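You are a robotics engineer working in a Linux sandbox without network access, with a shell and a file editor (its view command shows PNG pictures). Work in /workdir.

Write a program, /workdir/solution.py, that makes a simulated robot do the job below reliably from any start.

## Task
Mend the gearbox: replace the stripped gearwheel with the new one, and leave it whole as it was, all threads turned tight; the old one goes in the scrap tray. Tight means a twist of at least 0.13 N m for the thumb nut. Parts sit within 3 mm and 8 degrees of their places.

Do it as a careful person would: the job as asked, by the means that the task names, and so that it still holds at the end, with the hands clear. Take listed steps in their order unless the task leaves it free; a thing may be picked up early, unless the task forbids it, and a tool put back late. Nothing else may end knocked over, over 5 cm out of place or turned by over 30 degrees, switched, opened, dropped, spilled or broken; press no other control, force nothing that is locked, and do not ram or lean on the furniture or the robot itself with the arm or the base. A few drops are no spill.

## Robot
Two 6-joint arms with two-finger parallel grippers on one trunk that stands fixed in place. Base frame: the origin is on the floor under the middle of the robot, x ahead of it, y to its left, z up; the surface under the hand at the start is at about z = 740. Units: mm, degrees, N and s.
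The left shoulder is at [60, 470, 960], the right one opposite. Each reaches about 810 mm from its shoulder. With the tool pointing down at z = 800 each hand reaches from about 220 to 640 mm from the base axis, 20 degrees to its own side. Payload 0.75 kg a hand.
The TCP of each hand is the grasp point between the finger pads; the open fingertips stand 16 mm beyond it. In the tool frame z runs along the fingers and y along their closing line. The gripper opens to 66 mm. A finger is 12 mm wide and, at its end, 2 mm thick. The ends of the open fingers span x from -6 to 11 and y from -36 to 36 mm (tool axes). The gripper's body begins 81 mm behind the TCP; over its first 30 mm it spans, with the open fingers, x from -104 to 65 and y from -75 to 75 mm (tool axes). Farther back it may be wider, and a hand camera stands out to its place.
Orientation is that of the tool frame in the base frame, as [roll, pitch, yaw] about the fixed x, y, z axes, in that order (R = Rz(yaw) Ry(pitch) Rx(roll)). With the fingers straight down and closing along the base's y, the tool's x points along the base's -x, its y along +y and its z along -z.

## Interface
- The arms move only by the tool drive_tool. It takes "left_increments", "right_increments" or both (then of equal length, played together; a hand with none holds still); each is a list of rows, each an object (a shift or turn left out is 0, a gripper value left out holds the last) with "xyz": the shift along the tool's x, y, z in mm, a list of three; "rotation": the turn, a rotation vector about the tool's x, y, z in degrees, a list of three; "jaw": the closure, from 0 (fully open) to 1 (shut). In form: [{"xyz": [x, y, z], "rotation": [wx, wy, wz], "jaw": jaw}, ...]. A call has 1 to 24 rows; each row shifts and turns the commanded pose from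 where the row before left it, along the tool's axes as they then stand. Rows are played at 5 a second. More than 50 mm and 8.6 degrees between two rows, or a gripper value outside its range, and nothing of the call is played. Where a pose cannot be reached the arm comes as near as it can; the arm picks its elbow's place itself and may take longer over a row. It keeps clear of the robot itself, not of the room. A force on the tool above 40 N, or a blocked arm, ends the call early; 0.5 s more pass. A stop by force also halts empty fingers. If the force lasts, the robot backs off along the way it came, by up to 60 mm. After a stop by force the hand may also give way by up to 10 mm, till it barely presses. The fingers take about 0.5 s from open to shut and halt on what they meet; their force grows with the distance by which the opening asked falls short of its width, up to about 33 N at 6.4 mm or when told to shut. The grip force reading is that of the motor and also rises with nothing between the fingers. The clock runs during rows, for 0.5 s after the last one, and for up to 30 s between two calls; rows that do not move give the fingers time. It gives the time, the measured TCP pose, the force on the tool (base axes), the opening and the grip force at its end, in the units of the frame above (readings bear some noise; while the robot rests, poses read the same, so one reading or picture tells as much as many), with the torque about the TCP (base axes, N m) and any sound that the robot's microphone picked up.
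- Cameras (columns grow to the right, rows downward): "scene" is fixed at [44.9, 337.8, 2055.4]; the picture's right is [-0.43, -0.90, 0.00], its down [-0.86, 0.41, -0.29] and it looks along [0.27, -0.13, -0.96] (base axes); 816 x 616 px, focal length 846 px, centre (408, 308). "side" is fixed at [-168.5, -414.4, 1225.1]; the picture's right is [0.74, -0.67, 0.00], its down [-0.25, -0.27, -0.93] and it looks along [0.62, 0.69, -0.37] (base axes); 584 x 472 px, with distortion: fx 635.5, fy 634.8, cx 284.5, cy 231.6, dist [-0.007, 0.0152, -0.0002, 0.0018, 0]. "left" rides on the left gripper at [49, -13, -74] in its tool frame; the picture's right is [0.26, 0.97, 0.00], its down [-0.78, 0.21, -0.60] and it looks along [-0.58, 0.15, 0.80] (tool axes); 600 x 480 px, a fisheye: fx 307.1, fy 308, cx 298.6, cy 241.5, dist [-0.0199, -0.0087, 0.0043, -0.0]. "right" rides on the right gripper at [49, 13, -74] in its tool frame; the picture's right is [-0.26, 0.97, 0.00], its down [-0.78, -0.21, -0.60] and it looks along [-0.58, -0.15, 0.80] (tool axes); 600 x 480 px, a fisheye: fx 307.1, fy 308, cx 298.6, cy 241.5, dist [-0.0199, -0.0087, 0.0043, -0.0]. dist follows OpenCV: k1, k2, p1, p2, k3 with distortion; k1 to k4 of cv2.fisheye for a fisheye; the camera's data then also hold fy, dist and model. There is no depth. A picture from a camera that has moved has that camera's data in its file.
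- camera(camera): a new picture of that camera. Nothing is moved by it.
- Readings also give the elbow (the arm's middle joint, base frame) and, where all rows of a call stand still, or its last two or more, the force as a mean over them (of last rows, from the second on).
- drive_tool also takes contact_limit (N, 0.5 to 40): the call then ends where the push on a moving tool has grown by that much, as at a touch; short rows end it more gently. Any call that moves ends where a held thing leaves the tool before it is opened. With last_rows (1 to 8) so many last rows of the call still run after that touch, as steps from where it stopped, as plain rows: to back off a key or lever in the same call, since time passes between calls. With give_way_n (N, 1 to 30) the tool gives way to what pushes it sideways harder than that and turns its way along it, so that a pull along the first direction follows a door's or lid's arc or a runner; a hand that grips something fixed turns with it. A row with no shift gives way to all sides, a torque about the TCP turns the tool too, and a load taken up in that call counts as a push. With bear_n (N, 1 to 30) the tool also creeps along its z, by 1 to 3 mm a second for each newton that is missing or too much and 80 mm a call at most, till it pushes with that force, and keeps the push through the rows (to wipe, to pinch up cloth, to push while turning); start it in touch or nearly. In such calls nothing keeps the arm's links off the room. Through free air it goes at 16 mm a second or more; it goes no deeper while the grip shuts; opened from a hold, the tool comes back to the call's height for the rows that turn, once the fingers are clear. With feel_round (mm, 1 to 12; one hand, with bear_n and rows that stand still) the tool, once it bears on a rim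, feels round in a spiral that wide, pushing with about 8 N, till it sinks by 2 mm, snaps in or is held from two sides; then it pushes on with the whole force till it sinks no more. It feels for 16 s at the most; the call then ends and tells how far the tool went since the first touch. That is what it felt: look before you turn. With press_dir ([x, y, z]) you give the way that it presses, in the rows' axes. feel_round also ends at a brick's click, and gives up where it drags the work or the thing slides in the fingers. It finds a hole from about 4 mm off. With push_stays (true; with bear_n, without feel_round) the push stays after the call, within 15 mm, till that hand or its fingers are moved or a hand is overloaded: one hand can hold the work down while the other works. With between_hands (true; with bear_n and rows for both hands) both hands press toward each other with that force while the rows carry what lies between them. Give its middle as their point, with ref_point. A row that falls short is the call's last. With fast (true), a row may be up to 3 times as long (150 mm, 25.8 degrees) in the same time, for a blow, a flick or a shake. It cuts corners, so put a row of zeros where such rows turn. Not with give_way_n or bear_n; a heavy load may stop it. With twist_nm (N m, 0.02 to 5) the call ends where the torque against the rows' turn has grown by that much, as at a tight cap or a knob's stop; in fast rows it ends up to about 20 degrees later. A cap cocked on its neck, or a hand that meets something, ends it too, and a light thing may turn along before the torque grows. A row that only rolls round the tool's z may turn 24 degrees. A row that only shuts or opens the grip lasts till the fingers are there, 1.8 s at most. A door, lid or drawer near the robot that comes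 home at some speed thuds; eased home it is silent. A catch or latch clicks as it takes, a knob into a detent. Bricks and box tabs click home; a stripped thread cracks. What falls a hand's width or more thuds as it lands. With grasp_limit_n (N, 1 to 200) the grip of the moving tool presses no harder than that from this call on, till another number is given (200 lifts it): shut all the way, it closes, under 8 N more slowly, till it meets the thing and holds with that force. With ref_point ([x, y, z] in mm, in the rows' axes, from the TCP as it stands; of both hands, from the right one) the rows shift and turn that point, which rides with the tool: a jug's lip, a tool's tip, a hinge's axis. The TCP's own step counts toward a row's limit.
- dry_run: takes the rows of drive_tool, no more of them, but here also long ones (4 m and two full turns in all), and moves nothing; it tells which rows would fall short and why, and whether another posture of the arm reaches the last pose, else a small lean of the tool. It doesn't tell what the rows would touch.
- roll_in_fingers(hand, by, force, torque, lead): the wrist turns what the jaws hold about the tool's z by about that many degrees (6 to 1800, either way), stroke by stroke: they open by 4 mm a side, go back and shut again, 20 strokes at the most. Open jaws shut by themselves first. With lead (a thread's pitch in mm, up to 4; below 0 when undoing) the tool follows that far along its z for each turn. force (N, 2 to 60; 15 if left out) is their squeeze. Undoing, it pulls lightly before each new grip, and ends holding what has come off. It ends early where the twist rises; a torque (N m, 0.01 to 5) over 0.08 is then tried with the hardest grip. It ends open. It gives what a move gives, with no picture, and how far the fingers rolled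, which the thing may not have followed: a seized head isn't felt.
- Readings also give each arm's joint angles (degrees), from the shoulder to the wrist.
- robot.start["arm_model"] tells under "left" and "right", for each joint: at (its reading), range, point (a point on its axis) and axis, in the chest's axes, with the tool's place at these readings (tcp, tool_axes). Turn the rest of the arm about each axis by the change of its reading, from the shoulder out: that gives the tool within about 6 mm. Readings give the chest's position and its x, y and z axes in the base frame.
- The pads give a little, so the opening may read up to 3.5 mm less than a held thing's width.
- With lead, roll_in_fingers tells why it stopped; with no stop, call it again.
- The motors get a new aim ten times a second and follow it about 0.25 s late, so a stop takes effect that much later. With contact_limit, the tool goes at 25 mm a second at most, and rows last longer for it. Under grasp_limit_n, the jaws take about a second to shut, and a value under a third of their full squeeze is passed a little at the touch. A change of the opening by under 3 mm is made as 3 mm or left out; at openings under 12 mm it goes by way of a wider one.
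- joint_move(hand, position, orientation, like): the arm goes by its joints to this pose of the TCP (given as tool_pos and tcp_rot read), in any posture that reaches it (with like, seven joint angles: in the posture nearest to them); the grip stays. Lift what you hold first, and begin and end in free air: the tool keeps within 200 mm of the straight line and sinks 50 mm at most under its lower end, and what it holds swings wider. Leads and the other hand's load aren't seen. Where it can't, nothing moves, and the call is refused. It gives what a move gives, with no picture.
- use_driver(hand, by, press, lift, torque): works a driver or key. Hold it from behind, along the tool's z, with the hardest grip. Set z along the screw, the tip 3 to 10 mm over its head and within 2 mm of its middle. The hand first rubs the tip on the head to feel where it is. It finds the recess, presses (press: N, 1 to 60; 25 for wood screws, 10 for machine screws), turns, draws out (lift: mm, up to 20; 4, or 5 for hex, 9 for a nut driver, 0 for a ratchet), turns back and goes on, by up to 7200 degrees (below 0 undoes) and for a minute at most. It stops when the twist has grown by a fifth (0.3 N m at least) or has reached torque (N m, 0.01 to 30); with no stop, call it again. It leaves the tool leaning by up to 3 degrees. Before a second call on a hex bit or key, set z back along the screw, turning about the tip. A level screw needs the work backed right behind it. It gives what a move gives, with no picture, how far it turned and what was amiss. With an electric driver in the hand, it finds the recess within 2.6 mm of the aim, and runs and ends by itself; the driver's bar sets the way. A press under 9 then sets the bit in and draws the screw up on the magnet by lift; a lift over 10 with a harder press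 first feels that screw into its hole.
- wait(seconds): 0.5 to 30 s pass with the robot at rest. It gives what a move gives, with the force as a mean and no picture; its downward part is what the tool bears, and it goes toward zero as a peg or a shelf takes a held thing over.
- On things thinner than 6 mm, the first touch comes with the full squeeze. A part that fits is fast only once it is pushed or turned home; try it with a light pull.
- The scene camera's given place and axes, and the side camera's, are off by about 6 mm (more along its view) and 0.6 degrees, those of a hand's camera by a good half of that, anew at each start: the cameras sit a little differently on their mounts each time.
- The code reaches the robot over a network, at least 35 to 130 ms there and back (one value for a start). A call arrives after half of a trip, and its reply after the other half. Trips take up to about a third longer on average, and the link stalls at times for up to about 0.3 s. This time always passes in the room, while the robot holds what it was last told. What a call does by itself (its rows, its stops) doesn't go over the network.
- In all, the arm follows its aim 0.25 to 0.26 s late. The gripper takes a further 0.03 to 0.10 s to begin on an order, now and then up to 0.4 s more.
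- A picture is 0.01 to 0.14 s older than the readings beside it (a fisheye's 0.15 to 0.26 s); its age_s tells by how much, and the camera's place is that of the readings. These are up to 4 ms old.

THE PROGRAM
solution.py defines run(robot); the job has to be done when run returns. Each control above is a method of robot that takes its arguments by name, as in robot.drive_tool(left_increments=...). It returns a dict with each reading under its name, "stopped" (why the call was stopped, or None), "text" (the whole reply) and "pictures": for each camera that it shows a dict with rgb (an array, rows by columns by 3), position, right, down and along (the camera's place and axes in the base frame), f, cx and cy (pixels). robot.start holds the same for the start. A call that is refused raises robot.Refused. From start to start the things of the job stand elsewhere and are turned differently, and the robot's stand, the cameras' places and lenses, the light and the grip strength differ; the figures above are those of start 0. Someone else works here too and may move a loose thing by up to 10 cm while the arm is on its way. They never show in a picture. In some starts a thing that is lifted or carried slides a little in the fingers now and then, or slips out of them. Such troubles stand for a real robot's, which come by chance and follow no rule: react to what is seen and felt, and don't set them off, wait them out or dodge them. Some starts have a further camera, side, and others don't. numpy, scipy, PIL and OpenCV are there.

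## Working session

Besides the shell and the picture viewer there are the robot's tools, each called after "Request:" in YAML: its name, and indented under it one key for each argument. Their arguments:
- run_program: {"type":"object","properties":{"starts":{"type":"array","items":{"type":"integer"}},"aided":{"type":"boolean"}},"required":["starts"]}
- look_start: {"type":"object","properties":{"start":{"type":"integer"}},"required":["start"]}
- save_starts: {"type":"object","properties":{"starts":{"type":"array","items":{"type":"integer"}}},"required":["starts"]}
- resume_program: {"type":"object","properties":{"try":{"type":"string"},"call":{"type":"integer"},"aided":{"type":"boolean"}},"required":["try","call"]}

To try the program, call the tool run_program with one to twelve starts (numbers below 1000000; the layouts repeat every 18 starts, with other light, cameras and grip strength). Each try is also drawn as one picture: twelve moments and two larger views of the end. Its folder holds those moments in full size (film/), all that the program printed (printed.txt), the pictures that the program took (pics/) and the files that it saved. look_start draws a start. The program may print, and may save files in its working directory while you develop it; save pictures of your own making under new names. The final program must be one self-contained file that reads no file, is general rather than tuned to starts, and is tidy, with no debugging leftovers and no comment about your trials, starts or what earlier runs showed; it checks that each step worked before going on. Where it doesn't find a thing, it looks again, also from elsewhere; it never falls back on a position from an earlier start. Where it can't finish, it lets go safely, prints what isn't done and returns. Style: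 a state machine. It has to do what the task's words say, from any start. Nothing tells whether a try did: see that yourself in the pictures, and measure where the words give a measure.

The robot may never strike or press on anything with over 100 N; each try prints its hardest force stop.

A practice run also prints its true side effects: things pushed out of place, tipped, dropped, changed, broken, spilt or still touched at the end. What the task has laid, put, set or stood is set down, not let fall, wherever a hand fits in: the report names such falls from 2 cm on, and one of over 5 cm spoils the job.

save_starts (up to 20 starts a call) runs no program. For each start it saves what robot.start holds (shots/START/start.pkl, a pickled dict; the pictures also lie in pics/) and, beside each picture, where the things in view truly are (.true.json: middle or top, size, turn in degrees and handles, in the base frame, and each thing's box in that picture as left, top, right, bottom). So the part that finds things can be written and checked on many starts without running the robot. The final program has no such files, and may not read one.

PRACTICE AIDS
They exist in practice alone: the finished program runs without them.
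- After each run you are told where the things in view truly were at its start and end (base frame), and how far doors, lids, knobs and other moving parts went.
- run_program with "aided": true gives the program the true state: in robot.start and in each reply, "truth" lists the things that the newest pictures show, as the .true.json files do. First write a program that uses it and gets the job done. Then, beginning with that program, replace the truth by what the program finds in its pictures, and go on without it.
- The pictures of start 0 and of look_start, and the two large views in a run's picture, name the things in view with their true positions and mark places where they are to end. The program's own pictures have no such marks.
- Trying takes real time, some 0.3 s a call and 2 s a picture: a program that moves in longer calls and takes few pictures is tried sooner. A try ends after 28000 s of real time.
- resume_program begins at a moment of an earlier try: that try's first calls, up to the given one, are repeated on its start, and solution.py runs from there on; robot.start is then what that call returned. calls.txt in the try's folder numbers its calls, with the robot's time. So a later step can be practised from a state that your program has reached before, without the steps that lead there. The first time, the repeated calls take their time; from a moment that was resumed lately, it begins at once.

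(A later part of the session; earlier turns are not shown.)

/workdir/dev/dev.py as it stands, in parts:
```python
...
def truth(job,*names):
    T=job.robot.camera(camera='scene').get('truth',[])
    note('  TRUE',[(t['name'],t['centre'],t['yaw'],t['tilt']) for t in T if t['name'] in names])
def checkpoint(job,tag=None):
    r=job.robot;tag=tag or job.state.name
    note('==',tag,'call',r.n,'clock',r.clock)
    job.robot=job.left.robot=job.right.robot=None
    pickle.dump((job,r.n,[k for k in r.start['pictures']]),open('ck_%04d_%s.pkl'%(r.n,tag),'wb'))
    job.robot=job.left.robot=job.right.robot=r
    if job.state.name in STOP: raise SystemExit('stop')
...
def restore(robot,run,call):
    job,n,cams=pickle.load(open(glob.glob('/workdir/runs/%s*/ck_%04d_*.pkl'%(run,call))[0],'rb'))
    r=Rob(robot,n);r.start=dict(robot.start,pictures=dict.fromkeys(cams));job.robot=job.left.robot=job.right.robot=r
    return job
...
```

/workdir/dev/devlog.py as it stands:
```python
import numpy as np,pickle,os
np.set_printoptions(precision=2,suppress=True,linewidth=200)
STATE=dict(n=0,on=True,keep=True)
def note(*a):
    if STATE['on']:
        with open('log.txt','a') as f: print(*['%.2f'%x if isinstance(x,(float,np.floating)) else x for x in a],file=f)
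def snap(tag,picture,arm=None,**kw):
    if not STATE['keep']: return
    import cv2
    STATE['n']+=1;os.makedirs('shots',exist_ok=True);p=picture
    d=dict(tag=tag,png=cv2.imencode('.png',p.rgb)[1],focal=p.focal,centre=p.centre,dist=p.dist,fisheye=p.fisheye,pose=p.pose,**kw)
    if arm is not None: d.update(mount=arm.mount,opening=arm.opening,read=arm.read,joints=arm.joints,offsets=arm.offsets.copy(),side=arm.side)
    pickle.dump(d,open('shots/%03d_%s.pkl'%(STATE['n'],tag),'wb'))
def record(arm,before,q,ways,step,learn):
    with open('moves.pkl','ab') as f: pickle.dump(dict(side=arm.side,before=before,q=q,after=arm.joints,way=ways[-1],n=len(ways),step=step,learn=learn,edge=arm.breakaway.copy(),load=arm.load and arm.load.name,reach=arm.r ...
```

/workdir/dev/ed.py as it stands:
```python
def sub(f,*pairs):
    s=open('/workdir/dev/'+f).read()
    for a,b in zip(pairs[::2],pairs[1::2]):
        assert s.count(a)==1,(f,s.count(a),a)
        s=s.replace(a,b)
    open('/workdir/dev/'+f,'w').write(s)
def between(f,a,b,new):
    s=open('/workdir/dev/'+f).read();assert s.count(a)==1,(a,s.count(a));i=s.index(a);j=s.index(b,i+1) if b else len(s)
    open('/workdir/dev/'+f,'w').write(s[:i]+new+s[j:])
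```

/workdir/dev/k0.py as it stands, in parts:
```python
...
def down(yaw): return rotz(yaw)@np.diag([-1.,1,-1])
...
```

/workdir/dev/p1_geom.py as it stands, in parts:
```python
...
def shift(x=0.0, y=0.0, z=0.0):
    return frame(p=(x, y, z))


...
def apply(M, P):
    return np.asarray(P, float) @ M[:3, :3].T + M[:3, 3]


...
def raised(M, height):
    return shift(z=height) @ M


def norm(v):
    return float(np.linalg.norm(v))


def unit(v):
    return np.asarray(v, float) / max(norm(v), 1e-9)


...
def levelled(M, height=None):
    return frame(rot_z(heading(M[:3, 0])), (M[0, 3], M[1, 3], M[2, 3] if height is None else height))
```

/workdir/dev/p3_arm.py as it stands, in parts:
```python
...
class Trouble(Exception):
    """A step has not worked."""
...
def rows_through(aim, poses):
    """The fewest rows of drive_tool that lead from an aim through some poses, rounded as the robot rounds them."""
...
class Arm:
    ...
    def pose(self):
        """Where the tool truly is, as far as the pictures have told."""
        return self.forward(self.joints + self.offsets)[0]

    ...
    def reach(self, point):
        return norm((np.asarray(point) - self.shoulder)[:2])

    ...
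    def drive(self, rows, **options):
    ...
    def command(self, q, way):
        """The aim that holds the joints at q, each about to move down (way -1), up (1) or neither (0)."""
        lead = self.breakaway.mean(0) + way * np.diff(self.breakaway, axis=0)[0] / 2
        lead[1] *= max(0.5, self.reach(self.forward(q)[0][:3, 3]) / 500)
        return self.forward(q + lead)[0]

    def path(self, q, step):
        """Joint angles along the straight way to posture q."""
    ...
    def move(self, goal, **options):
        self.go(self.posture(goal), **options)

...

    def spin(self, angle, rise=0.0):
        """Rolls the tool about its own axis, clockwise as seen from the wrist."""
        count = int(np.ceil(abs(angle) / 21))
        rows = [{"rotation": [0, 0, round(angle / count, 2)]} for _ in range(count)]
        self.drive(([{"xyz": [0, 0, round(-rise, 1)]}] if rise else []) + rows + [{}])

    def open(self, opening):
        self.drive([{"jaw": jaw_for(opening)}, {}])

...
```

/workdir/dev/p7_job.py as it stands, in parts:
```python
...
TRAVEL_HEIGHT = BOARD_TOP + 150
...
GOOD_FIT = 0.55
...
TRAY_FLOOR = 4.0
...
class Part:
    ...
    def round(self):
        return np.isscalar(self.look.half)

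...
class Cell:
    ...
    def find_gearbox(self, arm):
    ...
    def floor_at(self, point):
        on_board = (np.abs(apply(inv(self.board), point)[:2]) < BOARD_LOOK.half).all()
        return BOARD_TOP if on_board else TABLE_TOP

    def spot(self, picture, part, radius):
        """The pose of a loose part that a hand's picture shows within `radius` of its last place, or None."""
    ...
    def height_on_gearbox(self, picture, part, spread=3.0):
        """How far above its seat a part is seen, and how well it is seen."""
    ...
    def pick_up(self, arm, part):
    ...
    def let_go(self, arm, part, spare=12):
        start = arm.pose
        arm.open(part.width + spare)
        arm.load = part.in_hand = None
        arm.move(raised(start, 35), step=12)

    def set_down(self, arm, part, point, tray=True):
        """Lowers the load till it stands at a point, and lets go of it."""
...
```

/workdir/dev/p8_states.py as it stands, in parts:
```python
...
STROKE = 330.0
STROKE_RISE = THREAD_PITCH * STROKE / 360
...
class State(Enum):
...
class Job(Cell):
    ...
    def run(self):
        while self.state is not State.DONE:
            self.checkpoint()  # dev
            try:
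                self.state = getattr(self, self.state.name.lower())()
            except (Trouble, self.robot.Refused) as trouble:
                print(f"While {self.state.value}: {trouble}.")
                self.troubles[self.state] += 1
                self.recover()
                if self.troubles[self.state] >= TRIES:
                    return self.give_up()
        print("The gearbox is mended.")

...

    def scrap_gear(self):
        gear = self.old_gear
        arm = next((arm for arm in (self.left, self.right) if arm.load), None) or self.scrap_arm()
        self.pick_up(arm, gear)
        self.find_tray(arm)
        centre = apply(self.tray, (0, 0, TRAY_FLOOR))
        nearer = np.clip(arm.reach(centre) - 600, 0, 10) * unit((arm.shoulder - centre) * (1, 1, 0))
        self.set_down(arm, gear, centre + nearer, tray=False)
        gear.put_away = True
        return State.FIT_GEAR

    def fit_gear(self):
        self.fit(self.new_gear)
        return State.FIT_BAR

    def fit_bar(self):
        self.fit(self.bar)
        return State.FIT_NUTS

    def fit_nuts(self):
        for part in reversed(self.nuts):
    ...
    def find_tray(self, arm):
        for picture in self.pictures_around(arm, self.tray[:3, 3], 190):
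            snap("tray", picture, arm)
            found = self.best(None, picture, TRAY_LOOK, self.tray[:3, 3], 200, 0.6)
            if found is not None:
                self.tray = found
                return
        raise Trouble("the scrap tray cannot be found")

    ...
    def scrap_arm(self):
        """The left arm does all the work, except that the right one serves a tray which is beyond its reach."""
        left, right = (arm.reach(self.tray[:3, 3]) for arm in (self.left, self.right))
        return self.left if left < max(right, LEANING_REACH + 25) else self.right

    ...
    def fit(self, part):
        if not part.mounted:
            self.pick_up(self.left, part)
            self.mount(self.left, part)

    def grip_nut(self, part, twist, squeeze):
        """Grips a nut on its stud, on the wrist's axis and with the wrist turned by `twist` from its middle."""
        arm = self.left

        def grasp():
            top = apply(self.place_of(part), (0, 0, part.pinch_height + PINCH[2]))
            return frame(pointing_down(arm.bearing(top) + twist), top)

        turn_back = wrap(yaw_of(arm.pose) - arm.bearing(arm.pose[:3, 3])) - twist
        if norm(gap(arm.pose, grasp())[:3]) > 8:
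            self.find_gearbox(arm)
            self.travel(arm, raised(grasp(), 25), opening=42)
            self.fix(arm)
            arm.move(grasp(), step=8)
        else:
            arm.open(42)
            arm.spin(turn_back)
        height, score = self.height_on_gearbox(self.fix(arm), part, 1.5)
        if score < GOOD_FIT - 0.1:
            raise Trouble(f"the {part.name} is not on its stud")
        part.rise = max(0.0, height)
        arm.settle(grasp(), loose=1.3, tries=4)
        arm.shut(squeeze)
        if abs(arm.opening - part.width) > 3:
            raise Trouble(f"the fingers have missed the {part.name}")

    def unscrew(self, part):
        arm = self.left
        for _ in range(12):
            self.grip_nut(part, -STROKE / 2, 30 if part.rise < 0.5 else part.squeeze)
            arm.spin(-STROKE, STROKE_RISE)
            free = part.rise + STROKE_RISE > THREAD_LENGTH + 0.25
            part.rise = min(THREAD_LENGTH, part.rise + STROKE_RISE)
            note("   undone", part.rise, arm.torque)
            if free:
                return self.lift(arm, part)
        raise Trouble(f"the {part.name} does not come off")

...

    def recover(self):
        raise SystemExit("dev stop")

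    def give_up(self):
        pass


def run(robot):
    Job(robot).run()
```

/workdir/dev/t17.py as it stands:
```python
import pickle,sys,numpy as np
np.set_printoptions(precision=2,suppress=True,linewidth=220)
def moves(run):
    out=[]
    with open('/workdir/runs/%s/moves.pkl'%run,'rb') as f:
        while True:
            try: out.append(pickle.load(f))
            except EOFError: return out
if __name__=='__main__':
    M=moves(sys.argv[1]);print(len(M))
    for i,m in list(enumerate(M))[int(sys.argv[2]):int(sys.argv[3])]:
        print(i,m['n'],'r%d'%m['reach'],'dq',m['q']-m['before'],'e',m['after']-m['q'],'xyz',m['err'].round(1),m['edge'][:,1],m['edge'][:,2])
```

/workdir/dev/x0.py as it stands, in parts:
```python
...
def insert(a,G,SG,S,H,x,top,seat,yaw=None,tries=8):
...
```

Request:
run_program:
  starts: [0,10,3]
  aided: true

```text
start 0: the program ran to its end; ended at 457 s after 245 calls; force stops 0; side effects: none; picture: runs/024_start0/film.png
truly, at the start (base frame, mm): gearbox bed middle [357.0, 122.0, 799.0], turned -65.0 degrees; idler gear middle [350.0, 137.0, 809.0], turned -65.0 degrees; gearwheel middle [414.0, 327.0, 757.0], turned 135.0 degrees; bearing bar middle [357.0, 122.0, 831.0], turned -65.0 degrees; thumb nut middle [330.0, 178.0, 843.0], turned -65.0 degrees; thumb nut middle [383.0, 66.0, 843.0], turned -65.0 degrees; stripped gearwheel middle [364.0, 106.0, 817.0], turned -65.0 degrees; scrap top [445.0, -42.0, 753.0], turned 149.0 degrees; scrap tray middle [445.0, -42.0, 760.0], turned 149.0 degrees; gearbox work board middle [388.0, 107.0, 744.0], turned -81.0 degrees; blue club t-shirt middle [514.0, -415.0, 775.0], its own corners (two of the hem, then the upper outer ends) [[539.0, -474.0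, 741.0], [491.0, -424.0, 741.0], [525.0, -309.0, 741.0], [553.0, -390.0, 741.0]], the middle of its top edge [536.0, -399.0, 817.0], 17% lying open
truly, at the end (base frame, mm): gearbox bed middle [356.0, 121.0, 799.0], turned -66.0 degrees; idler gear middle [349.0, 137.0, 809.0], turned -66.0 degrees; gearwheel middle [363.0, 106.0, 817.0], turned 167.0 degrees; bearing bar middle [356.0, 121.0, 831.0], turned -66.0 degrees; thumb nut middle [463.0, 405.0, 747.0], turned -152.0 degrees; thumb nut middle [554.0, 461.0, 747.0], turned -130.0 degrees; stripped gearwheel middle [436.0, -27.0, 761.0], turned -69.0 degrees; scrap top [445.0, -42.0, 753.0], turned 149.0 degrees; gearbox leaflet middle [704.0, 207.0, 873.0], turned -97.0 degrees; tape measure middle [700.0, 604.0, 773.0], turned -115.0 degrees; enamel mug middle [800.0, 514.0, 780.0], turned -40.0 degrees; blue club t-shirt middle [514.0, -415.0, 775.0], its own corners (two of the hem, then the upper outer ends) [[539.0, -474.0, 741.0], [491.0, -424.0, 741.0], [525.0, -309.0, 741.0], [553.0, -390.0, 741.0]], the middle of its top edge [536.0, -399.0, 817.0], 17% lying open; gearbox work board middle [388.0, 107.0, 744.0], turned -81.0 degrees; glue bottle middle [820.0, 614.0, 827.0], turned -80.0 degrees
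While screwing the thumb nuts tight: the right thumb nut is not where it was.
EXIT dev stop

start 10: the program ran to its end; ended at 455 s after 238 calls; force stops 0; side effects: gb gear is still touched; picture: runs/024_start10/film.png
truly, at the start (base frame, mm): gearbox bed middle [412.0, 80.0, 799.0], turned -68.0 degrees; idler gear middle [406.0, 96.0, 809.0], turned -68.0 degrees; gearwheel middle [543.0, 60.0, 757.0], turned -173.0 degrees; bearing bar middle [412.0, 80.0, 831.0], turned -68.0 degrees; thumb nut middle [389.0, 138.0, 843.0], turned -68.0 degrees; thumb nut middle [435.0, 23.0, 843.0], turned -68.0 degrees; stripped gearwheel middle [419.0, 65.0, 817.0], turned -68.0 degrees; scrap top [448.0, -94.0, 753.0], turned 33.0 degrees; scrap tray middle [448.0, -94.0, 760.0], turned 33.0 degrees; gearbox work board middle [431.0, 47.0, 744.0], turned -95.0 degrees; blue club t-shirt middle [514.0, -415.0, 775.0], its own corners (two of the hem, then the upper outer ends) [[538.0, -475.0, 741.0], [491.0, -424.0, 741.0], [525.0, -309.0, 741.0], [553.0, -390.0, 741.0]], the middle of its top edge [536.0, -399.0, 817.0], 17% lying open; gearbox leaflet middle [765.0, 44.0, 873.0], turned -86.0 degrees
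truly, at the end (base frame, mm): gearbox bed middle [373.0, 92.0, 799.0], turned -90.0 degrees; idler gear middle [373.0, 109.0, 809.0], turned -90.0 degrees; gearwheel middle [396.0, 67.0, 889.0], turned 179.0 degrees; bearing bar middle [365.0, 407.0, 745.0], turned -14.0 degrees; thumb nut middle [460.0, 475.0, 747.0], turned -93.0 degrees; thumb nut middle [526.0, 469.0, 747.0], turned 34.0 degrees; stripped gearwheel middle [452.0, -103.0, 761.0], turned -122.0 degrees; scrap top [450.0, -95.0, 753.0], turned 33.0 degrees; gearbox work board middle [431.0, 47.0, 744.0], turned -95.0 degrees; scrap tray middle [450.0, -95.0, 760.0], turned 33.0 degrees; blue club t-shirt middle [514.0, -415.0, 775.0], its own corners (two of the hem, then the upper outer ends) [[538.0, -475.0, 741.0], [491.0, -424.0, 741.0], [525.0, -309.0, 741.0], [553.0, -390.0, 741.0]], the middle of its top edge [536.0, -399.0, 817.0], 17% lying open; gearbox leaflet middle [765.0, 44.0, 873.0], turned -86.0 degrees
While fitting the new gearwheel: the gearbox is not where it was.
EXIT dev stop

start 3: the program ran to its end; ended at 404 s after 214 calls; force stops 0; side effects: gb gear is still touched; picture: runs/024_start3/film.png
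truly, at the start (base frame, mm): gearbox bed middle [337.0, 58.0, 799.0], turned -82.0 degrees; idler gear middle [335.0, 75.0, 809.0], turned -82.0 degrees; gearwheel middle [460.0, 145.0, 757.0], turned 149.0 degrees; bearing bar middle [337.0, 58.0, 831.0], turned -82.0 degrees; thumb nut middle [329.0, 120.0, 843.0], turned -82.0 degrees; thumb nut middle [346.0, -3.0, 843.0], turned -82.0 degrees; stripped gearwheel middle [340.0, 42.0, 817.0], turned -82.0 degrees; scrap top [417.0, -159.0, 753.0], turned 156.0 degrees; scrap tray middle [417.0, -159.0, 760.0], turned 156.0 degrees; gearbox work board middle [391.0, -10.0, 744.0], turned -82.0 degrees; gearbox leaflet middle [702.0, 39.0, 873.0], turned -95.0 degrees
truly, at the end (base frame, mm): gearbox bed middle [327.0, 67.0, 799.0], turned -82.0 degrees; idler gear middle [324.0, 84.0, 809.0], turned -82.0 degrees; gearwheel middle [329.0, 36.0, 887.0], turned 160.0 degrees; bearing bar middle [347.0, 419.0, 745.0], turned -8.0 degrees; thumb nut middle [411.0, 303.0, 747.0], turned -140.0 degrees; thumb nut middle [465.0, 404.0, 747.0], turned -166.0 degrees; stripped gearwheel middle [417.0, -161.0, 761.0], turned -119.0 degrees; scrap top [417.0, -159.0, 753.0], turned 156.0 degrees; gearbox work board middle [391.0, -10.0, 744.0], turned -82.0 degrees; scrap tray middle [417.0, -159.0, 760.0], turned 156.0 degrees; blue club t-shirt middle [464.0, -465.0, 775.0], its own corners (two of the hem, then the upper outer ends) [[488.0, -525.0, 741.0], [441.0, -474.0, 741.0], [475.0, -359.0, 741.0], [503.0, -440.0, 741.0]], the middle of its top edge [486.0, -449.0, 817.0], 17% lying open; gearbox leaflet middle [702.0, 39.0, 873.0], turned -95.0 degrees
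While fitting the new gearwheel: the gearbox is not where it was.
EXIT dev stop
```

```bash
cd /workdir; awk '/== FIT_GEAR/,0' runs/024_start0/log.txt | cut -c1-170; cd dev; python t17.py 024_start0 60 75 | cut -c1-200; ls ../runs/024_start0/shots | tail -3; cat view.py
```

```text
== FIT_GEAR call 183 clock 359.30
   spot new gearwheel 0.82 [-5.02 -3.64  1.84 -0.05  0.33 -0.  ]
   grasp cost 1.80
   closer 0.83 [ 0.29 -0.64 -1.6   0.46  0.01  0.  ]
   closer 0.80 [-0.04 -0.1  -0.14  0.59 -0.06 -0.  ]
   grasp new gearwheel -81.86 0 [ 0.49  0.04 -0.16 -0.17  0.17 -0.08]
   held 0.75 chg [-0.58  0.23 -0.05  0.12  0.31 -0.  ] at [ 0.6  -0.05 17.33] 48.80
   score 0.86
      fix [-0.04  0.01 -0.14] box [ 0.85  0.15 -0.14] tool [ 17.39  -2.84 146.46]
   held 0.73 chg [-0.37  0.02  0.22  0.17 -0.94 -0.  ] at [ 0.23 -0.03 17.55] 48.80
   score 0.83
      fix [ 0.16 -0.02  0.02] box [-0.76  0.15  0.05] tool [ 17.52   0.03 106.88]
   held 0.74 chg [-0.02  0.02  0.   -0.15 -0.11  0.  ] at [ 0.21 -0.01 17.55] 48.80
      holes [18.03  0.13 86.7 ]
      holes [18.03  0.13 86.7 ]
   held 0.79 chg [ 0.07 -0.13 -0.06  0.32  0.06 -0.  ] at [ 0.28 -0.14 17.49] 48.80
      holes [17.2  -0.38 79.51]
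PROBE 0 True 3.20 -3.99
      holes [17.2  -0.38 79.51]
   held 0.66 chg [ 0.05 -0.09  0.06  1.07 -0.46 -0.01] at [ 0.33 -0.24 17.55] 48.80
      holes [17.77 -0.15 60.28]
   seated 0.28
      holes [17.77 -0.15 60.28]
   score 0.79
      fix [-0.26  0.05 -0.02] box [ 0.4  -0.25 -0.01] tool [ 16.11   0.39 113.63]
   height new gearwheel 0.40 0.59
== FIT_BAR call 212 clock 403.70
   spot bearing bar 0.83 [-1.    1.36 -0.95  0.07  0.4   0.24]
   grasp cost 0.01
   closer 0.86 [ 0.76 -1.28  0.14  0.13  0.29 -0.16]
   closer 0.84 [ 0.05 -0.39  0.26  0.29 -0.21  0.02]
   grasp bearing bar -1.21 0 [ 0.86 -0.45  0.16 -0.09 -0.04 -0.06]
   held 0.83 chg [ 0.35  0.09  0.21 -1.24 -0.26  0.15] at [ 2.37  0.29 17.47] 21.00
   score 0.82
      fix [ 0.89 -0.46  0.02] box [ 0.25 -1.69  0.16] tool [  2.88  23.2  148.31]
   held 0.83 chg [ 0.   -0.3  -0.26  1.63  0.43 -0.16] at [ 2.37 -0.01 17.22] 21.00
   score 0.79
      fix [-0.23  0.11  0.16] box [-1.13  0.41 -0.01] tool [  0.95  24.2  123.61]
   held 0.82 chg [-0.   -0.    0.08  0.32 -0.12  0.04] at [ 2.37 -0.01 17.3 ] 21.00
      holes [-61.67   0.58 104.37  62.33   0.18 104.53]
      holes [-61.67   0.58 104.37  62.33   0.18 104.53]
   held 0.82 chg [-0.02  0.05  0.07 -0.37  0.14 -0.04] at [ 2.36  0.04 17.37] 21.00
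      holes [-62.81  -0.37  98.1   61.17  -0.49  96.22]
PROBE 0 True 3.53 -2.90
      holes [-62.81  -0.37  98.1   61.17  -0.49  96.22]
   held 0.75 chg [ 0.5  -0.03 -0.62 -0.57  0.44 -0.01] at [ 2.86  0.   16.75] 21.00
      holes [-61.89   0.51  78.45  62.1    0.03  77.37]
   seated 1.45
      holes [-61.89   0.51  78.45  62.1    0.03  77.37]
   score 0.78
      fix [-0.61  0.   -0.15] box [1.1  0.14 0.05] tool [  2.     0.46 131.45]
   height bearing bar 0.12 0.79
== FIT_NUTS call 239 clock 444.40
   spot right thumb nut 0.88 [  2.67   2.23  -2.6    0.22  -0.25 -98.57]
   grasp cost 36.20
   closer 0.09 [ 6.62 -6.39  3.1   0.1  -0.04  0.  ]
104
60 5 r596 dq [  2.46  13.14 -27.78  -0.01  -0.09   0.14] e [ 0.12  0.59 -0.8  -0.09  0.33  0.05] xyz [ 0.2 -2.  -1.4] [-1.92 -0.24] [-0.89 -0.24]
61 5 r628 dq [ 0.54 16.87 -8.71 -1.95 -5.32  1.07] e [-0.11  0.8  -1.44 -0.14  0.9  -0.06] xyz [ 2.2 -0.2 -1. ] [-1.92 -0.24] [-0.89 -0.24]
62 3 r625 dq [ 0.11  1.33  2.41  0.06 -4.09  0.19] e [-0.05  0.52 -0.28 -0.04  0.22  0.08] xyz [ 0.   1.2 -4.2] [-1.92 -0.24] [-0.89 -0.24]
63 1 r628 dq [ 0.    0.   -0.69  0.23  0.   -0.44] e [-0.   -0.12  0.02 -0.12  0.19 -0.02] xyz [0.1 0.5 1. ] [-1.92 -0.24] [-0.89 -0.24]
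64 6 r626 dq [0.   1.36 0.   0.   0.   0.  ] e [-0.01 -0.3  -0.19  0.01  0.03 -0.01] xyz [ 1.1 -1.4  4.4] [-1.92 -0.24] [-0.89 -0.24]
65 4 r627 dq [-0.05 -3.02 -1.23  0.41  4.15 -0.28] e [ 0.04  0.47 -0.67  0.02  0.2   0.22] xyz [ 0.3 -1.2 -1.3] [-1.92 -0.24] [-0.89 -0.24]
66 4 r627 dq [ -0.    -3.67 -10.41   0.14  14.07  -0.48] e [-0.02 -0.31  0.24 -0.14 -0.22  0.09] xyz [0.8 0.2 2.1] [-1.92 -0.24] [-0.89 -0.24]
67 13 r384 dq [-32.83 -44.7   72.26   1.93 -15.89  -0.54] e [-0.06 -0.19 -0.19 -0.03  0.2  -0.17] xyz [0.7 0.3 2.2] [-1.92 -0.24] [-0.89 -0.24]
68 9 r382 dq [  1.01   1.03   2.25  -0.01  -3.13 -59.66] e [-0.04 -0.04 -0.2  -0.09  0.15  0.01] xyz [0.9 0.2 1.2] [-1.92 -0.24] [-0.89 -0.24]
69 3 r382 dq [  0.04   8.61   5.07   0.09 -13.59   0.  ] e [-0.01  0.13  0.02  0.2  -0.25 -0.05] xyz [ 0.2 -0.5 -0.9] [-1.92 -0.22] [-0.89 -0.17]
70 2 r383 dq [ 0.09  5.3   0.93 -0.2  -6.13  0.14] e [-0.17  0.19 -0.19  0.33 -0.03 -0.74] xyz [ 1.   0.  -0.5] [-1.92 -0.22] [-0.89 -0.17]
71 3 r383 dq [ 0.19  2.53  0.35 -0.33 -2.85  0.77] e [-0.14  0.15 -0.2   0.32 -0.08 -0.27] xyz [ 1.3 -0.2 -0.3] [-1.92 -0.22] [-0.89 -0.17]
72 1 r383 dq [ 0.    0.    0.    0.    0.36 -0.1 ] e [ 0.01 -0.03  0.02 -0.01 -0.36  0.22] xyz [ 1.1 -0.4  0.2] [-1.92 -0.28] [-0.89 -0.1 ]
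73 1 r383 dq [ 0.    0.    0.    0.    0.34 -0.17] e [-0.02 -0.   -0.01  0.05 -0.09 -0.2 ] xyz [ 0.4 -0.1  0.1] [-1.92 -0.28] [-0.89 -0.1 ]
74 4 r383 dq [ 0.   -1.8  -0.09 -0.01  1.89  0.02] e [ 0.    0.1  -0.1   0.07 -0.05 -0.02] xyz [ 0.5 -0.4 -0.3] [-1.92 -0.28] [-0.89 -0.1 ]
059_fix.pkl
060_spot.pkl
061_closer.pkl
from p8_states import *
import glob,sys,pickle
def shot(f):
    d=pickle.load(open(f,'rb'))
    p=Picture(dict(rgb=cv2.imdecode(d['png'],1),f=d['focal'][0],fy=d['focal'][1],cx=d['centre'][0],cy=d['centre'][1],model='fisheye' if d['fisheye'] else '',dist=d['dist'],right=d['pose'][:3,0],down=d['pose'][:3,1],along=d['pose'][:3,2],position=d['pose'][:3,3]))
    if 'mount' in d: mask_fingers(p,d['mount'],d['opening'])
    return p,d
def zoom(p,bodies=(),box=None,w=480,label=''):
    box=box or (0,0,p.width,p.height);k=w/(box[2]-box[0])
    im=cv2.resize(p.rgb[box[1]:box[3],box[0]:box[2]],None,fx=k,fy=k,interpolation=cv2.INTER_CUBIC)
    for i,(S,M) in enumerate(bodies):
        rows=seen_outline(p,S,M,[b for j,b in enumerate(bodies) if j!=i]);u=outline_pixels(p,rows,M)[0]
        for x in u[p.shows(u)]: cv2.circle(im,tuple(np.round(((x-box[:2]+.5)*k-.5)*8).astype(int)),5,[(0,255,0),(255,0,255),(0,255,255)][i%3],-1,cv2.LINE_AA,3)
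    cv2.putText(im,label,(4,16),0,.5,(255,255,255),1);return im
def sheet(ims,n=3,f='/tmp/a.png'):
    h=max(i.shape[0] for i in ims);ims=[np.pad(i,((0,h-i.shape[0]),(0,0),(0,0))) for i in ims];n=min(n,len(ims))
    ims=ims+[ims[0]*0]*(-len(ims)%n)
    cv2.imwrite(f,np.vstack([np.hstack(ims[i:i+n]) for i in range(0,len(ims),n)])[...,::-1])
def files(run): return sorted(glob.glob('/workdir/runs/%s/shots/*.pkl'%(run if '_' in run else run+'*')))
if __name__=='__main__':
    fs=files(sys.argv[1])
    if len(sys.argv)<3:print(' '.join(f.split('/')[-1][:-4] for f in fs))
    else:
        box=eval(sys.argv[3]) if len(sys.argv)>3 else None;ims=[]
        for i in eval(sys.argv[2]):
            f=fs[i-1 if i>0 else i];p,d=shot(f)
            ims.append(zoom(p,[(d['S'],d['M'])]+list(d.get('others',[])) if 'M' in d else (),box,label=f.split('/')[-1][:-4]))
        sheet(ims)
```

```bash
cd /workdir/dev; python view.py 024_start0 "[60,61,56]"; grep -n "parking\|set down" ../runs/024_start0/log.txt; tail -12 ../runs/024_start3/log.txt | cut -c1-170
```

```text
12:parking bearing bar [344.  460.1 740. ] 32.51
53:parking left thumb nut [452.  408.1 740. ] 33.87
55:   set down left thumb nut -83.99 0 [-1.19  0.01 -1.75  0.11  0.47  0.35]
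89:parking right thumb nut [512.  412.1 740. ] 34.13
91:   set down right thumb nut -82.31 0 [ 0.2  -0.83 -1.92 -0.12  0.24 -0.42]
102:parking bearing bar [344.  460.1 740. ] 32.51
104:   set down bearing bar -2.02 0 [ 0.89  0.24 -0.82  0.3   0.38  0.56]
117:   set down stripped gearwheel -53.32 12 [ 0.09  0.63 -0.43  0.61  0.45 -0.27]
   held 0.68 chg [ 0.12  0.35 -0.13  0.29  0.8  -0.03] at [ 1.63  0.06 16.97] 48.10
   survey (50, 50) [(0.74, array([ 422.94, -172.91]))]
   held 0.64 chg [ 0.15  0.11 -0.32 -0.5  -0.35  0.06] at [ 1.78  0.17 16.65] 48.10
   set down stripped gearwheel 39.30 0 [-1.   -1.45 -0.55 -0.5   0.92 -0.02]
== FIT_GEAR call 197 clock 374.60
   spot new gearwheel 0.79 [-8.63 -2.75  1.03  0.13  0.24  0.  ]
   grasp cost 3.88
   closer 0.87 [ 1.12 -0.32 -0.58  0.04  0.55  0.  ]
   closer 0.79 [ 0.24 -0.05  0.74  0.25 -0.02 -0.  ]
   grasp new gearwheel -83.47 0 [ 0.02  0.48 -0.26  0.01  0.21 -0.12]
   held 0.68 chg [-0.13  0.81  0.59 -0.54  0.46  0.01] at [ 1.47  0.06 17.18] 48.30
   score 0.47
```

View /tmp/a.png

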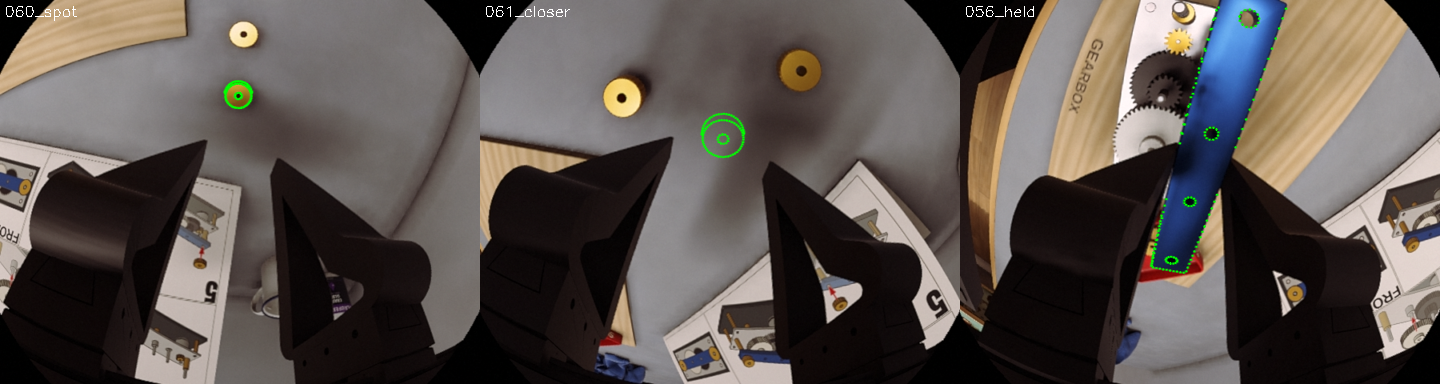

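```bash
cd /workdir/dev; python - <<'E'
from ed import *
between('p8_states.py','    def scrap_gear(self):','    def fit_gear','''    def scrap_gear(self):
        gear, box = self.old_gear, self.box
        arm = next((arm for arm in (self.left, self.right) if arm.load), None) or self.scrap_arm()
        try:
            self.pick_up(arm, gear)
            self.find_tray(arm)
            centre = apply(self.tray, (0, 0, TRAY_FLOOR))
            nearer = np.clip(arm.reach(centre) - 600, 0, 10) * unit((arm.shoulder - centre) * (1, 1, 0))
            self.set_down(arm, gear, centre + nearer, tray=False)
            seen = self.spot(self.find_tray(arm), gear, 60)
        finally:
            if arm is self.right:
                self.box = box  # the two arms disagree by more than the gearbox has moved
        note("   in tray", seen is not None and apply(inv(self.tray), seen[:3, 3]))
        if seen is None or np.abs(apply(inv(self.tray), seen[:3, 3])[:2]).max() > 30:
            raise Trouble("the stripped gearwheel does not lie in the tray")
        gear.put_away = True
        return State.FIT_GEAR

''')
sub('p8_states.py','''                self.tray = found
                return
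''','''                self.tray = found
                return picture
''','''        if not part.mounted:
            self.pick_up(self.left, part)
''','''        if self.left.load is part:
            self.find_gearbox(self.left)
        if not part.mounted:
            self.pick_up(self.left, part)
''')
between('p8_states.py','    def recover(self):','    def give_up','''    def recover(self):
        """Raises the hands, each either open or holding a part, and learns what has become of a lost part."""
        for arm in (self.left, self.right):
            part, start = arm.load, arm.pose
            if part and arm.opening < part.width - 5:
                self.lose(arm)
            if not arm.load:
                arm.open(arm.opening + 16)
            if start[2, 3] < TRAVEL_HEIGHT - 12:
                arm.move(raised(start, min(30, TRAVEL_HEIGHT - start[2, 3])), step=5, learn=False)
            if part and not arm.load and norm(gap(part.pose, self.box @ shift(part.x))[:2]) < 12:
                self.look_on_pins(arm, part)

    def lose(self, arm):
        part = arm.load
        last = arm.pose @ part.in_hand
        part.pose = levelled(last, self.floor_at(last[:3, 3]))
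        arm.load = part.in_hand = None
        note("   LOST", part.name, last[:3, 3])

    def look_on_pins(self, arm, part):
        part.rise = THREAD_LENGTH if part in self.nuts else 0.0
        height, score = self.height_on_gearbox(self.find_gearbox(arm), part)
        part.mounted = score > GOOD_FIT - 0.1

''')
sub('p8_states.py','''                self.troubles[self.state] += 1
''','''                note("TROUBLE", trouble)
                self.troubles[self.state] += 1
''')
E
cd ..; cat > solution.py <<'E'
import sys;sys.path.insert(0,'/workdir/dev')
from dev import *
def run(robot):
    job=restore(robot,'024_start0',239)
    part=job.nuts[1]
    for _ in range(3):
        try: job.fit(part);break
        except Trouble as t: note('TROUBLE',t);job.recover()
    truth(job,'thumb nut','gearbox bed')
    job.checkpoint('nuton')
    arm=job.left
    for k in range(3):
        job.grip_nut(part,STROKE/2,8)
        for third in range(3):
            arm.spin(STROKE/3,-(3 if third==0 and k==0 else .3))
            note('run',arm.torque,arm.opening,arm.pose[:3,3]);truth(job,'thumb nut','gearbox bed')
        part.rise-=.9
    job.grip_nut(part,STROKE/2,8)
E
```

```text
(no output)
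```

Request:
resume_program:
  try: "024_start0"
  call: 239
  aided: true

```text
start 0: the program ran to its end; ended at 586 s after 90 calls; force stops 0; side effects: gb nut2 is still touched; picture: runs/025_start0/film.png
truly, at the start (base frame, mm): gearbox bed middle [357.0, 122.0, 799.0], turned -65.0 degrees; idler gear middle [350.0, 137.0, 809.0], turned -65.0 degrees; gearwheel middle [414.0, 327.0, 757.0], turned 135.0 degrees; bearing bar middle [357.0, 122.0, 831.0], turned -65.0 degrees; thumb nut middle [330.0, 178.0, 843.0], turned -65.0 degrees; thumb nut middle [383.0, 66.0, 843.0], turned -65.0 degrees; stripped gearwheel middle [364.0, 106.0, 817.0], turned -65.0 degrees; scrap top [445.0, -42.0, 753.0], turned 149.0 degrees; scrap tray middle [445.0, -42.0, 760.0], turned 149.0 degrees; gearbox work board middle [388.0, 107.0, 744.0], turned -81.0 degrees; blue club t-shirt middle [514.0, -415.0, 775.0], its own corners (two of the hem, then the upper outer ends) [[539.0, -474.0, 741.0], [491.0, -424.0, 741.0], [525.0, -309.0, 741.0], [553.0, -390.0, 741.0]], the middle of its top edge [536.0, -399.0, 817.0], 17% lying open
truly, at the end (base frame, mm): gearbox bed middle [355.0, 121.0, 799.0], turned -66.0 degrees; idler gear middle [349.0, 137.0, 809.0], turned -66.0 degrees; gearwheel middle [362.0, 106.0, 817.0], turned 166.0 degrees; bearing bar middle [356.0, 121.0, 831.0], turned -67.0 degrees; thumb nut middle [463.0, 405.0, 747.0], turned -152.0 degrees; thumb nut middle [380.0, 65.0, 846.0], turned 151.0 degrees; stripped gearwheel middle [436.0, -27.0, 761.0], turned -69.0 degrees; scrap top [445.0, -42.0, 753.0], turned 149.0 degrees; gearbox work board middle [388.0, 107.0, 744.0], turned -81.0 degrees; scrap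 tray middle [445.0, -42.0, 760.0], turned 149.0 degrees; blue club t-shirt middle [514.0, -415.0, 775.0], its own corners (two of the hem, then the upper outer ends) [[539.0, -474.0, 741.0], [491.0, -424.0, 741.0], [525.0, -309.0, 741.0], [553.0, -390.0, 741.0]], the middle of its top edge [536.0, -399.0, 817.0], 17% lying open; gearbox leaflet middle [704.0, 207.0, 873.0], turned -97.0 degrees
```

```bash
cd /workdir; cat runs/025_start0/log.txt | grep -v "      fix\|score" | sed "s/('thumb nut', \[463[^)]*)//; s/gearbox bed/bed/" | cut -c1-190
```

```text
   spot right thumb nut 0.87 [  2.71   2.3   -2.93   0.32  -0.19 -98.57]
   grasp cost 36.21
   closer 0.09 [ 5.43 -6.48  2.63  0.05  0.05  0.  ]
TROUBLE the right thumb nut is not where it was
   spot right thumb nut 0.78 [29.08 52.    1.83  0.09 -0.07  0.  ]
   grasp cost 49.28
   closer 0.76 [-0.34  0.07 -0.35  0.6   0.38  0.01]
   closer 0.66 [ 0.17 -1.66  3.07  0.22  0.57  0.01]
   grasp right thumb nut 104.46 0 [-0.28 -0.04  0.47 -0.38  0.15 -0.03]
   held 0.64 chg [ 0.24 -0.22  1.24  0.4  -0.28  0.01] at [ 0.8  -0.39 21.41] 25.80
   held 0.80 chg [-1.13  0.05  1.39  0.9   2.24  0.04] at [-0.34 -0.34 22.8 ] 25.80
   held 0.83 chg [-0.2   0.    0.12  0.08 -0.37 -0.01] at [-0.54 -0.33 22.91] 25.80
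      holes [ 63.63   0.25 106.17]
      holes [ 63.63   0.25 106.17]
   held 0.77 chg [-0.12  0.1   0.12 -0.29 -0.2  -0.  ] at [-0.66 -0.23 23.03] 25.80
      holes [61.48  0.28 95.04]
PROBE 0 True 5.17 -5.96
      holes [61.48  0.28 95.04]
   held 0.82 chg [-0.23  0.06  0.53  0.1  -0.37 -0.01] at [-0.89 -0.17 23.56] 25.80
      holes [62.17  0.04 92.98]
   seated -0.02
      holes [62.17  0.04 92.98]
   height right thumb nut 5.69 0.86
  TRUE [('bed', [356.0, 121.0, 799.0], -66.0, 0), , ('thumb nut', [381.0, 65.0, 849.0], 58.0, 0)]
== nuton call 283 clock 515.20
   find box 0.83
   height right thumb nut 6.26 0.73
run 0.06 26.00 [371.73  68.47 861.63]
  TRUE [('bed', [356.0, 121.0, 799.0], -66.0, 0), , ('thumb nut', [381.0, 65.0, 849.0], -52.0, 0)]
run 0.06 26.00 [371.73  68.47 861.31]
  TRUE [('bed', [356.0, 121.0, 799.0], -66.0, 0), , ('thumb nut', [381.0, 65.0, 848.0], -161.0, 0)]
run 0.02 26.00 [371.74  68.38 861.22]
  TRUE [('bed', [356.0, 121.0, 799.0], -66.0, 0), , ('thumb nut', [381.0, 65.0, 848.0], 89.0, 0)]
   height right thumb nut 5.56 0.67
run 0.05 25.80 [372.24  68.17 861.87]
  TRUE [('bed', [356.0, 121.0, 800.0], -66.0, 0), , ('thumb nut', [381.0, 65.0, 848.0], -20.0, 0)]
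run 0.02 25.80 [371.75  67.87 861.66]
  TRUE [('bed', [356.0, 121.0, 799.0], -66.0, 0), , ('thumb nut', [381.0, 65.0, 847.0], -130.0, 0)]
run -0.03 25.80 [371.66  68.18 861.5 ]
  TRUE [('bed', [356.0, 121.0, 799.0], -66.0, 0), , ('thumb nut', [381.0, 65.0, 847.0], 120.0, 0)]
   height right thumb nut 4.80 0.74
run 0.03 25.80 [371.94  67.93 862.04]
  TRUE [('bed', [355.0, 121.0, 800.0], -66.0, 0), , ('thumb nut', [380.0, 65.0, 847.0], 10.0, 0)]
run 0.04 25.80 [371.66  67.84 861.73]
  TRUE [('bed', [355.0, 121.0, 800.0], -66.0, 0), , ('thumb nut', [380.0, 65.0, 847.0], -100.0, 0)]
run 0.05 25.80 [371.66  67.94 861.54]
  TRUE [('bed', [355.0, 121.0, 799.0], -66.0, 0), , ('thumb nut', [380.0, 65.0, 846.0], 151.0, 0)]
   height right thumb nut 3.94 0.74
```

```bash
cd /workdir/dev; python - <<'E'
from ed import *
between('p3_arm.py','    def spin(self','    def open(self','''    def spin(self, angle, sink=False):
        """Rolls the tool about its own axis, clockwise as seen from the wrist; with `sink` it follows a pull down."""
        count = int(np.ceil(abs(angle) / 21))
        rows = rows_through(self.aim, [self.command(self.joints, np.array((0, -1, 0, 0, 0, 0)))]) if sink else []
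        self.drive(rows + [{"rotation": [0, 0, round(angle / count, 2)]}] * count + [{}])

    def relax(self):
        self.drive(rows_through(self.aim, [self.command(self.joints, 0)]))

''')
sub('p8_states.py','arm.spin(-STROKE, STROKE_RISE)','arm.spin(-STROKE)','''            arm.open(42)
            arm.spin(turn_back)''','''            arm.relax()
            arm.open(42)
            arm.spin(turn_back)''')
E
cd ..; cat > solution.py <<'E'
import sys;sys.path.insert(0,'/workdir/dev')
from dev import *
def run(robot):
    job=restore(robot,'025_start0',283)
    part=job.nuts[1]
    arm=job.left
    for k in range(8):
        job.grip_nut(part,STROKE/2,8)
        n=1 if part.rise>1.6 else 11
        for third in range(n):
            arm.spin(STROKE/n,sink=third==0)
            note('run',arm.torque,arm.opening,arm.pose[:3,3],arm.reply['left_force'],arm.reply['left_grip_force']);truth(job,'thumb nut','gearbox bed')
        part.rise=max(0,part.rise-.9)
    job.grip_nut(part,60,30)
    for k in range(14):
        arm.spin(3,sink=k==0)
        note('tight',arm.torque,arm.joints[5]);truth(job,'thumb nut','gearbox bed')
        if arm.torque>.36:break
    arm.relax();job.let_go(arm,part,16);truth(job,'thumb nut','gearbox bed')
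E
```

```text
(no output)
```

Request:
resume_program:
  try: "025_start0"
  call: 283
  aided: true

```text
start 0: the program crashed; ended at 632 s after 77 calls; force stops 0; side effects: none; picture: runs/026_start0/film.png
truly, at the start (base frame, mm): gearbox bed middle [357.0, 122.0, 799.0], turned -65.0 degrees; idler gear middle [350.0, 137.0, 809.0], turned -65.0 degrees; gearwheel middle [414.0, 327.0, 757.0], turned 135.0 degrees; bearing bar middle [357.0, 122.0, 831.0], turned -65.0 degrees; thumb nut middle [330.0, 178.0, 843.0], turned -65.0 degrees; thumb nut middle [383.0, 66.0, 843.0], turned -65.0 degrees; stripped gearwheel middle [364.0, 106.0, 817.0], turned -65.0 degrees; scrap top [445.0, -42.0, 753.0], turned 149.0 degrees; scrap tray middle [445.0, -42.0, 760.0], turned 149.0 degrees; gearbox work board middle [388.0, 107.0, 744.0], turned -81.0 degrees; blue club t-shirt middle [514.0, -415.0, 775.0], its own corners (two of the hem, then the upper outer ends) [[539.0, -474.0, 741.0], [491.0, -424.0, 741.0], [525.0, -309.0, 741.0], [553.0, -390.0, 741.0]], the middle of its top edge [536.0, -399.0, 817.0], 17% lying open
truly, at the end (base frame, mm): gearbox bed middle [347.0, 119.0, 799.0], turned -73.0 degrees; idler gear middle [342.0, 136.0, 809.0], turned -73.0 degrees; gearwheel middle [352.0, 103.0, 817.0], turned 159.0 degrees; bearing bar middle [347.0, 119.0, 831.0], turned -73.0 degrees; thumb nut middle [463.0, 405.0, 747.0], turned -152.0 degrees; thumb nut middle [365.0, 60.0, 843.0], turned 32.0 degrees; stripped gearwheel middle [436.0, -27.0, 761.0], turned -69.0 degrees; scrap top [445.0, -41.0, 753.0], turned 149.0 degrees; gearbox work board middle [388.0, 107.0, 744.0], turned -81.0 degrees; scrap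 tray middle [445.0, -41.0, 760.0], turned 149.0 degrees; blue club t-shirt middle [514.0, -415.0, 775.0], its own corners (two of the hem, then the upper outer ends) [[539.0, -474.0, 741.0], [491.0, -424.0, 741.0], [525.0, -309.0, 741.0], [553.0, -390.0, 741.0]], the middle of its top edge [536.0, -399.0, 817.0], 17% lying open; gearbox leaflet middle [704.0, 207.0, 873.0], turned -97.0 degrees
!! 359 stopped in row 3 (left hand): the held thing left the tool; the commanded pose is now the measured one []
Traceback (most recent call last):
  File "solution.py", line 11, in run
    arm.spin(STROKE/n,sink=third==0)
    ~~~~~~~~^^^^^^^^^^^^^^^^^^^^^^^^
  File "/workdir/dev/p3_arm.py", line 234, in spin
    self.drive(rows + [{"rotation": [0, 0, round(angle / count, 2)]}] * count + [{}])
    ~~~~~~~~~~^^^^^^^^^^^^^^^^^^^^^^^^^^^^^^^^^^^^^^^^^^^^^^^^^^^^^^^^^^^^^^^^^^^^^^^
  File "/workdir/dev/p3_arm.py", line 148, in drive
    raise Trouble(f"the {self.side} arm was stopped: {stopped}")
p3_arm.Trouble: the left arm was stopped: stopped in row 3 (left hand): the held thing left the tool; the commanded pose is now the measured one
```

```bash
cd /workdir; cat runs/026_start0/log.txt | grep -v "      fix\|score" | sed "s/('thumb nut', \[463[^)]*)//; s/gearbox bed/bed/; s/thumb nut/n/" | tr -d "'" | awk '{ if ($1=="run") printf "%s", $0; else print }' | cut -c1-200
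```

```text
   find box 0.81
   height right n 6.24 0.70
run 0.03 26.00 [371.43  68.79 862.33] [2.1, -2.1, -5.7] 6.50  TRUE [(bed, [356.0, 121.0, 800.0], -66.0, 0), , (n, [381.0, 65.0, 848.0], 91.0, 0)]
   height right n 5.46 0.67
run 0.05 25.80 [371.22  68.27 861.37] [4.2, -4.2, -6.0] 6.30  TRUE [(bed, [355.0, 121.0, 799.0], -66.0, 0), , (n, [381.0, 65.0, 847.0], 122.0, 0)]
   height right n 4.81 0.70
run 0.08 25.80 [370.32  67.53 862.41] [2.5, -2.5, -4.7] 5.90  TRUE [(bed, [355.0, 121.0, 800.0], -67.0, 0), , (n, [380.0, 64.0, 846.0], 154.0, 0)]
   height right n 4.06 0.72
run 0.03 25.80 [369.95  67.12 858.33] [0.8, -0.1, -5.6] 6.10  TRUE [(bed, [355.0, 121.0, 800.0], -67.0, 0), , (n, [379.0, 64.0, 846.0], -172.0, 0)]
   height right n 3.10 0.71
run 0.04 26.00 [370.65  66.58 859.61] [6.1, -9.5, -2.5] 7.80  TRUE [(bed, [354.0, 121.0, 799.0], -67.0, 0), , (n, [379.0, 64.0, 844.0], -140.0, 0)]
   height right n 2.16 0.71
run 0.04 25.80 [369.2   67.2  857.49] [1.6, -2.3, -4.5] 5.60  TRUE [(bed, [354.0, 121.0, 799.0], -67.0, 0), , (n, [378.0, 64.0, 844.0], -105.0, 0)]
   height right n 1.08 0.71
run 0.02 25.80 [368.8   68.03 858.2 ] [1.0, -2.0, -5.1] 6.80  TRUE [(bed, [354.0, 121.0, 800.0], -68.0, 0), , (n, [377.0, 64.0, 844.0], -135.0, 0)]
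run 0.02 25.80 [368.9   67.73 858.18] [3.6, -4.6, -5.4] 6.20  TRUE [(bed, [354.0, 121.0, 800.0], -68.0, 0), , (n, [377.0, 63.0, 844.0], -164.0, 0)]
run 0.05 25.80 [368.42  66.84 858.48] [3.9, -6.3, -4.7] 6.50  TRUE [(bed, [353.0, 121.0, 800.0], -68.0, 0), , (n, [376.0, 63.0, 844.0], 166.0, 0)]
run 0.04 25.80 [367.35  66.34 858.48] [1.1, -2.6, -4.4] 6.50  TRUE [(bed, [352.0, 121.0, 800.0], -69.0, 0), , (n, [375.0, 63.0, 844.0], 136.0, 0)]
run 0.04 25.80 [366.95  66.15 859.19] [-0.2, -0.9, -4.7] 6.30  TRUE [(bed, [352.0, 121.0, 800.0], -69.0, 1), , (n, [375.0, 64.0, 844.0], 106.0, 1)]
run 0.02 25.80 [366.57  65.65 858.97] [3.1, -5.0, -5.3] 6.90  TRUE [(bed, [352.0, 121.0, 800.0], -69.0, 0), , (n, [375.0, 63.0, 844.0], 75.0, 0)]
run 0.04 25.80 [366.46  66.35 859.2 ] [3.3, -4.1, -3.9] 6.30  TRUE [(bed, [352.0, 121.0, 799.0], -69.0, 0), , (n, [375.0, 63.0, 843.0], 54.0, 0)]
run 0.12 26.00 [367.55  67.25 859.32] [2.6, -3.7, -2.9] 7.60  TRUE [(bed, [352.0, 121.0, 799.0], -69.0, 0), , (n, [375.0, 63.0, 843.0], 38.0, 0)]
run 0.00 16.80 [372.57  68.51 860.71] [7.8, -7.1, -2.3] 6.60  TRUE [(bed, [349.0, 119.0, 799.0], -71.0, 0), , (n, [369.0, 61.0, 843.0], 33.0, 0)]
  !! 359 631.10 stopped in row 3 (left hand): the held thing left the tool; the commanded pose is now the measured one []
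```

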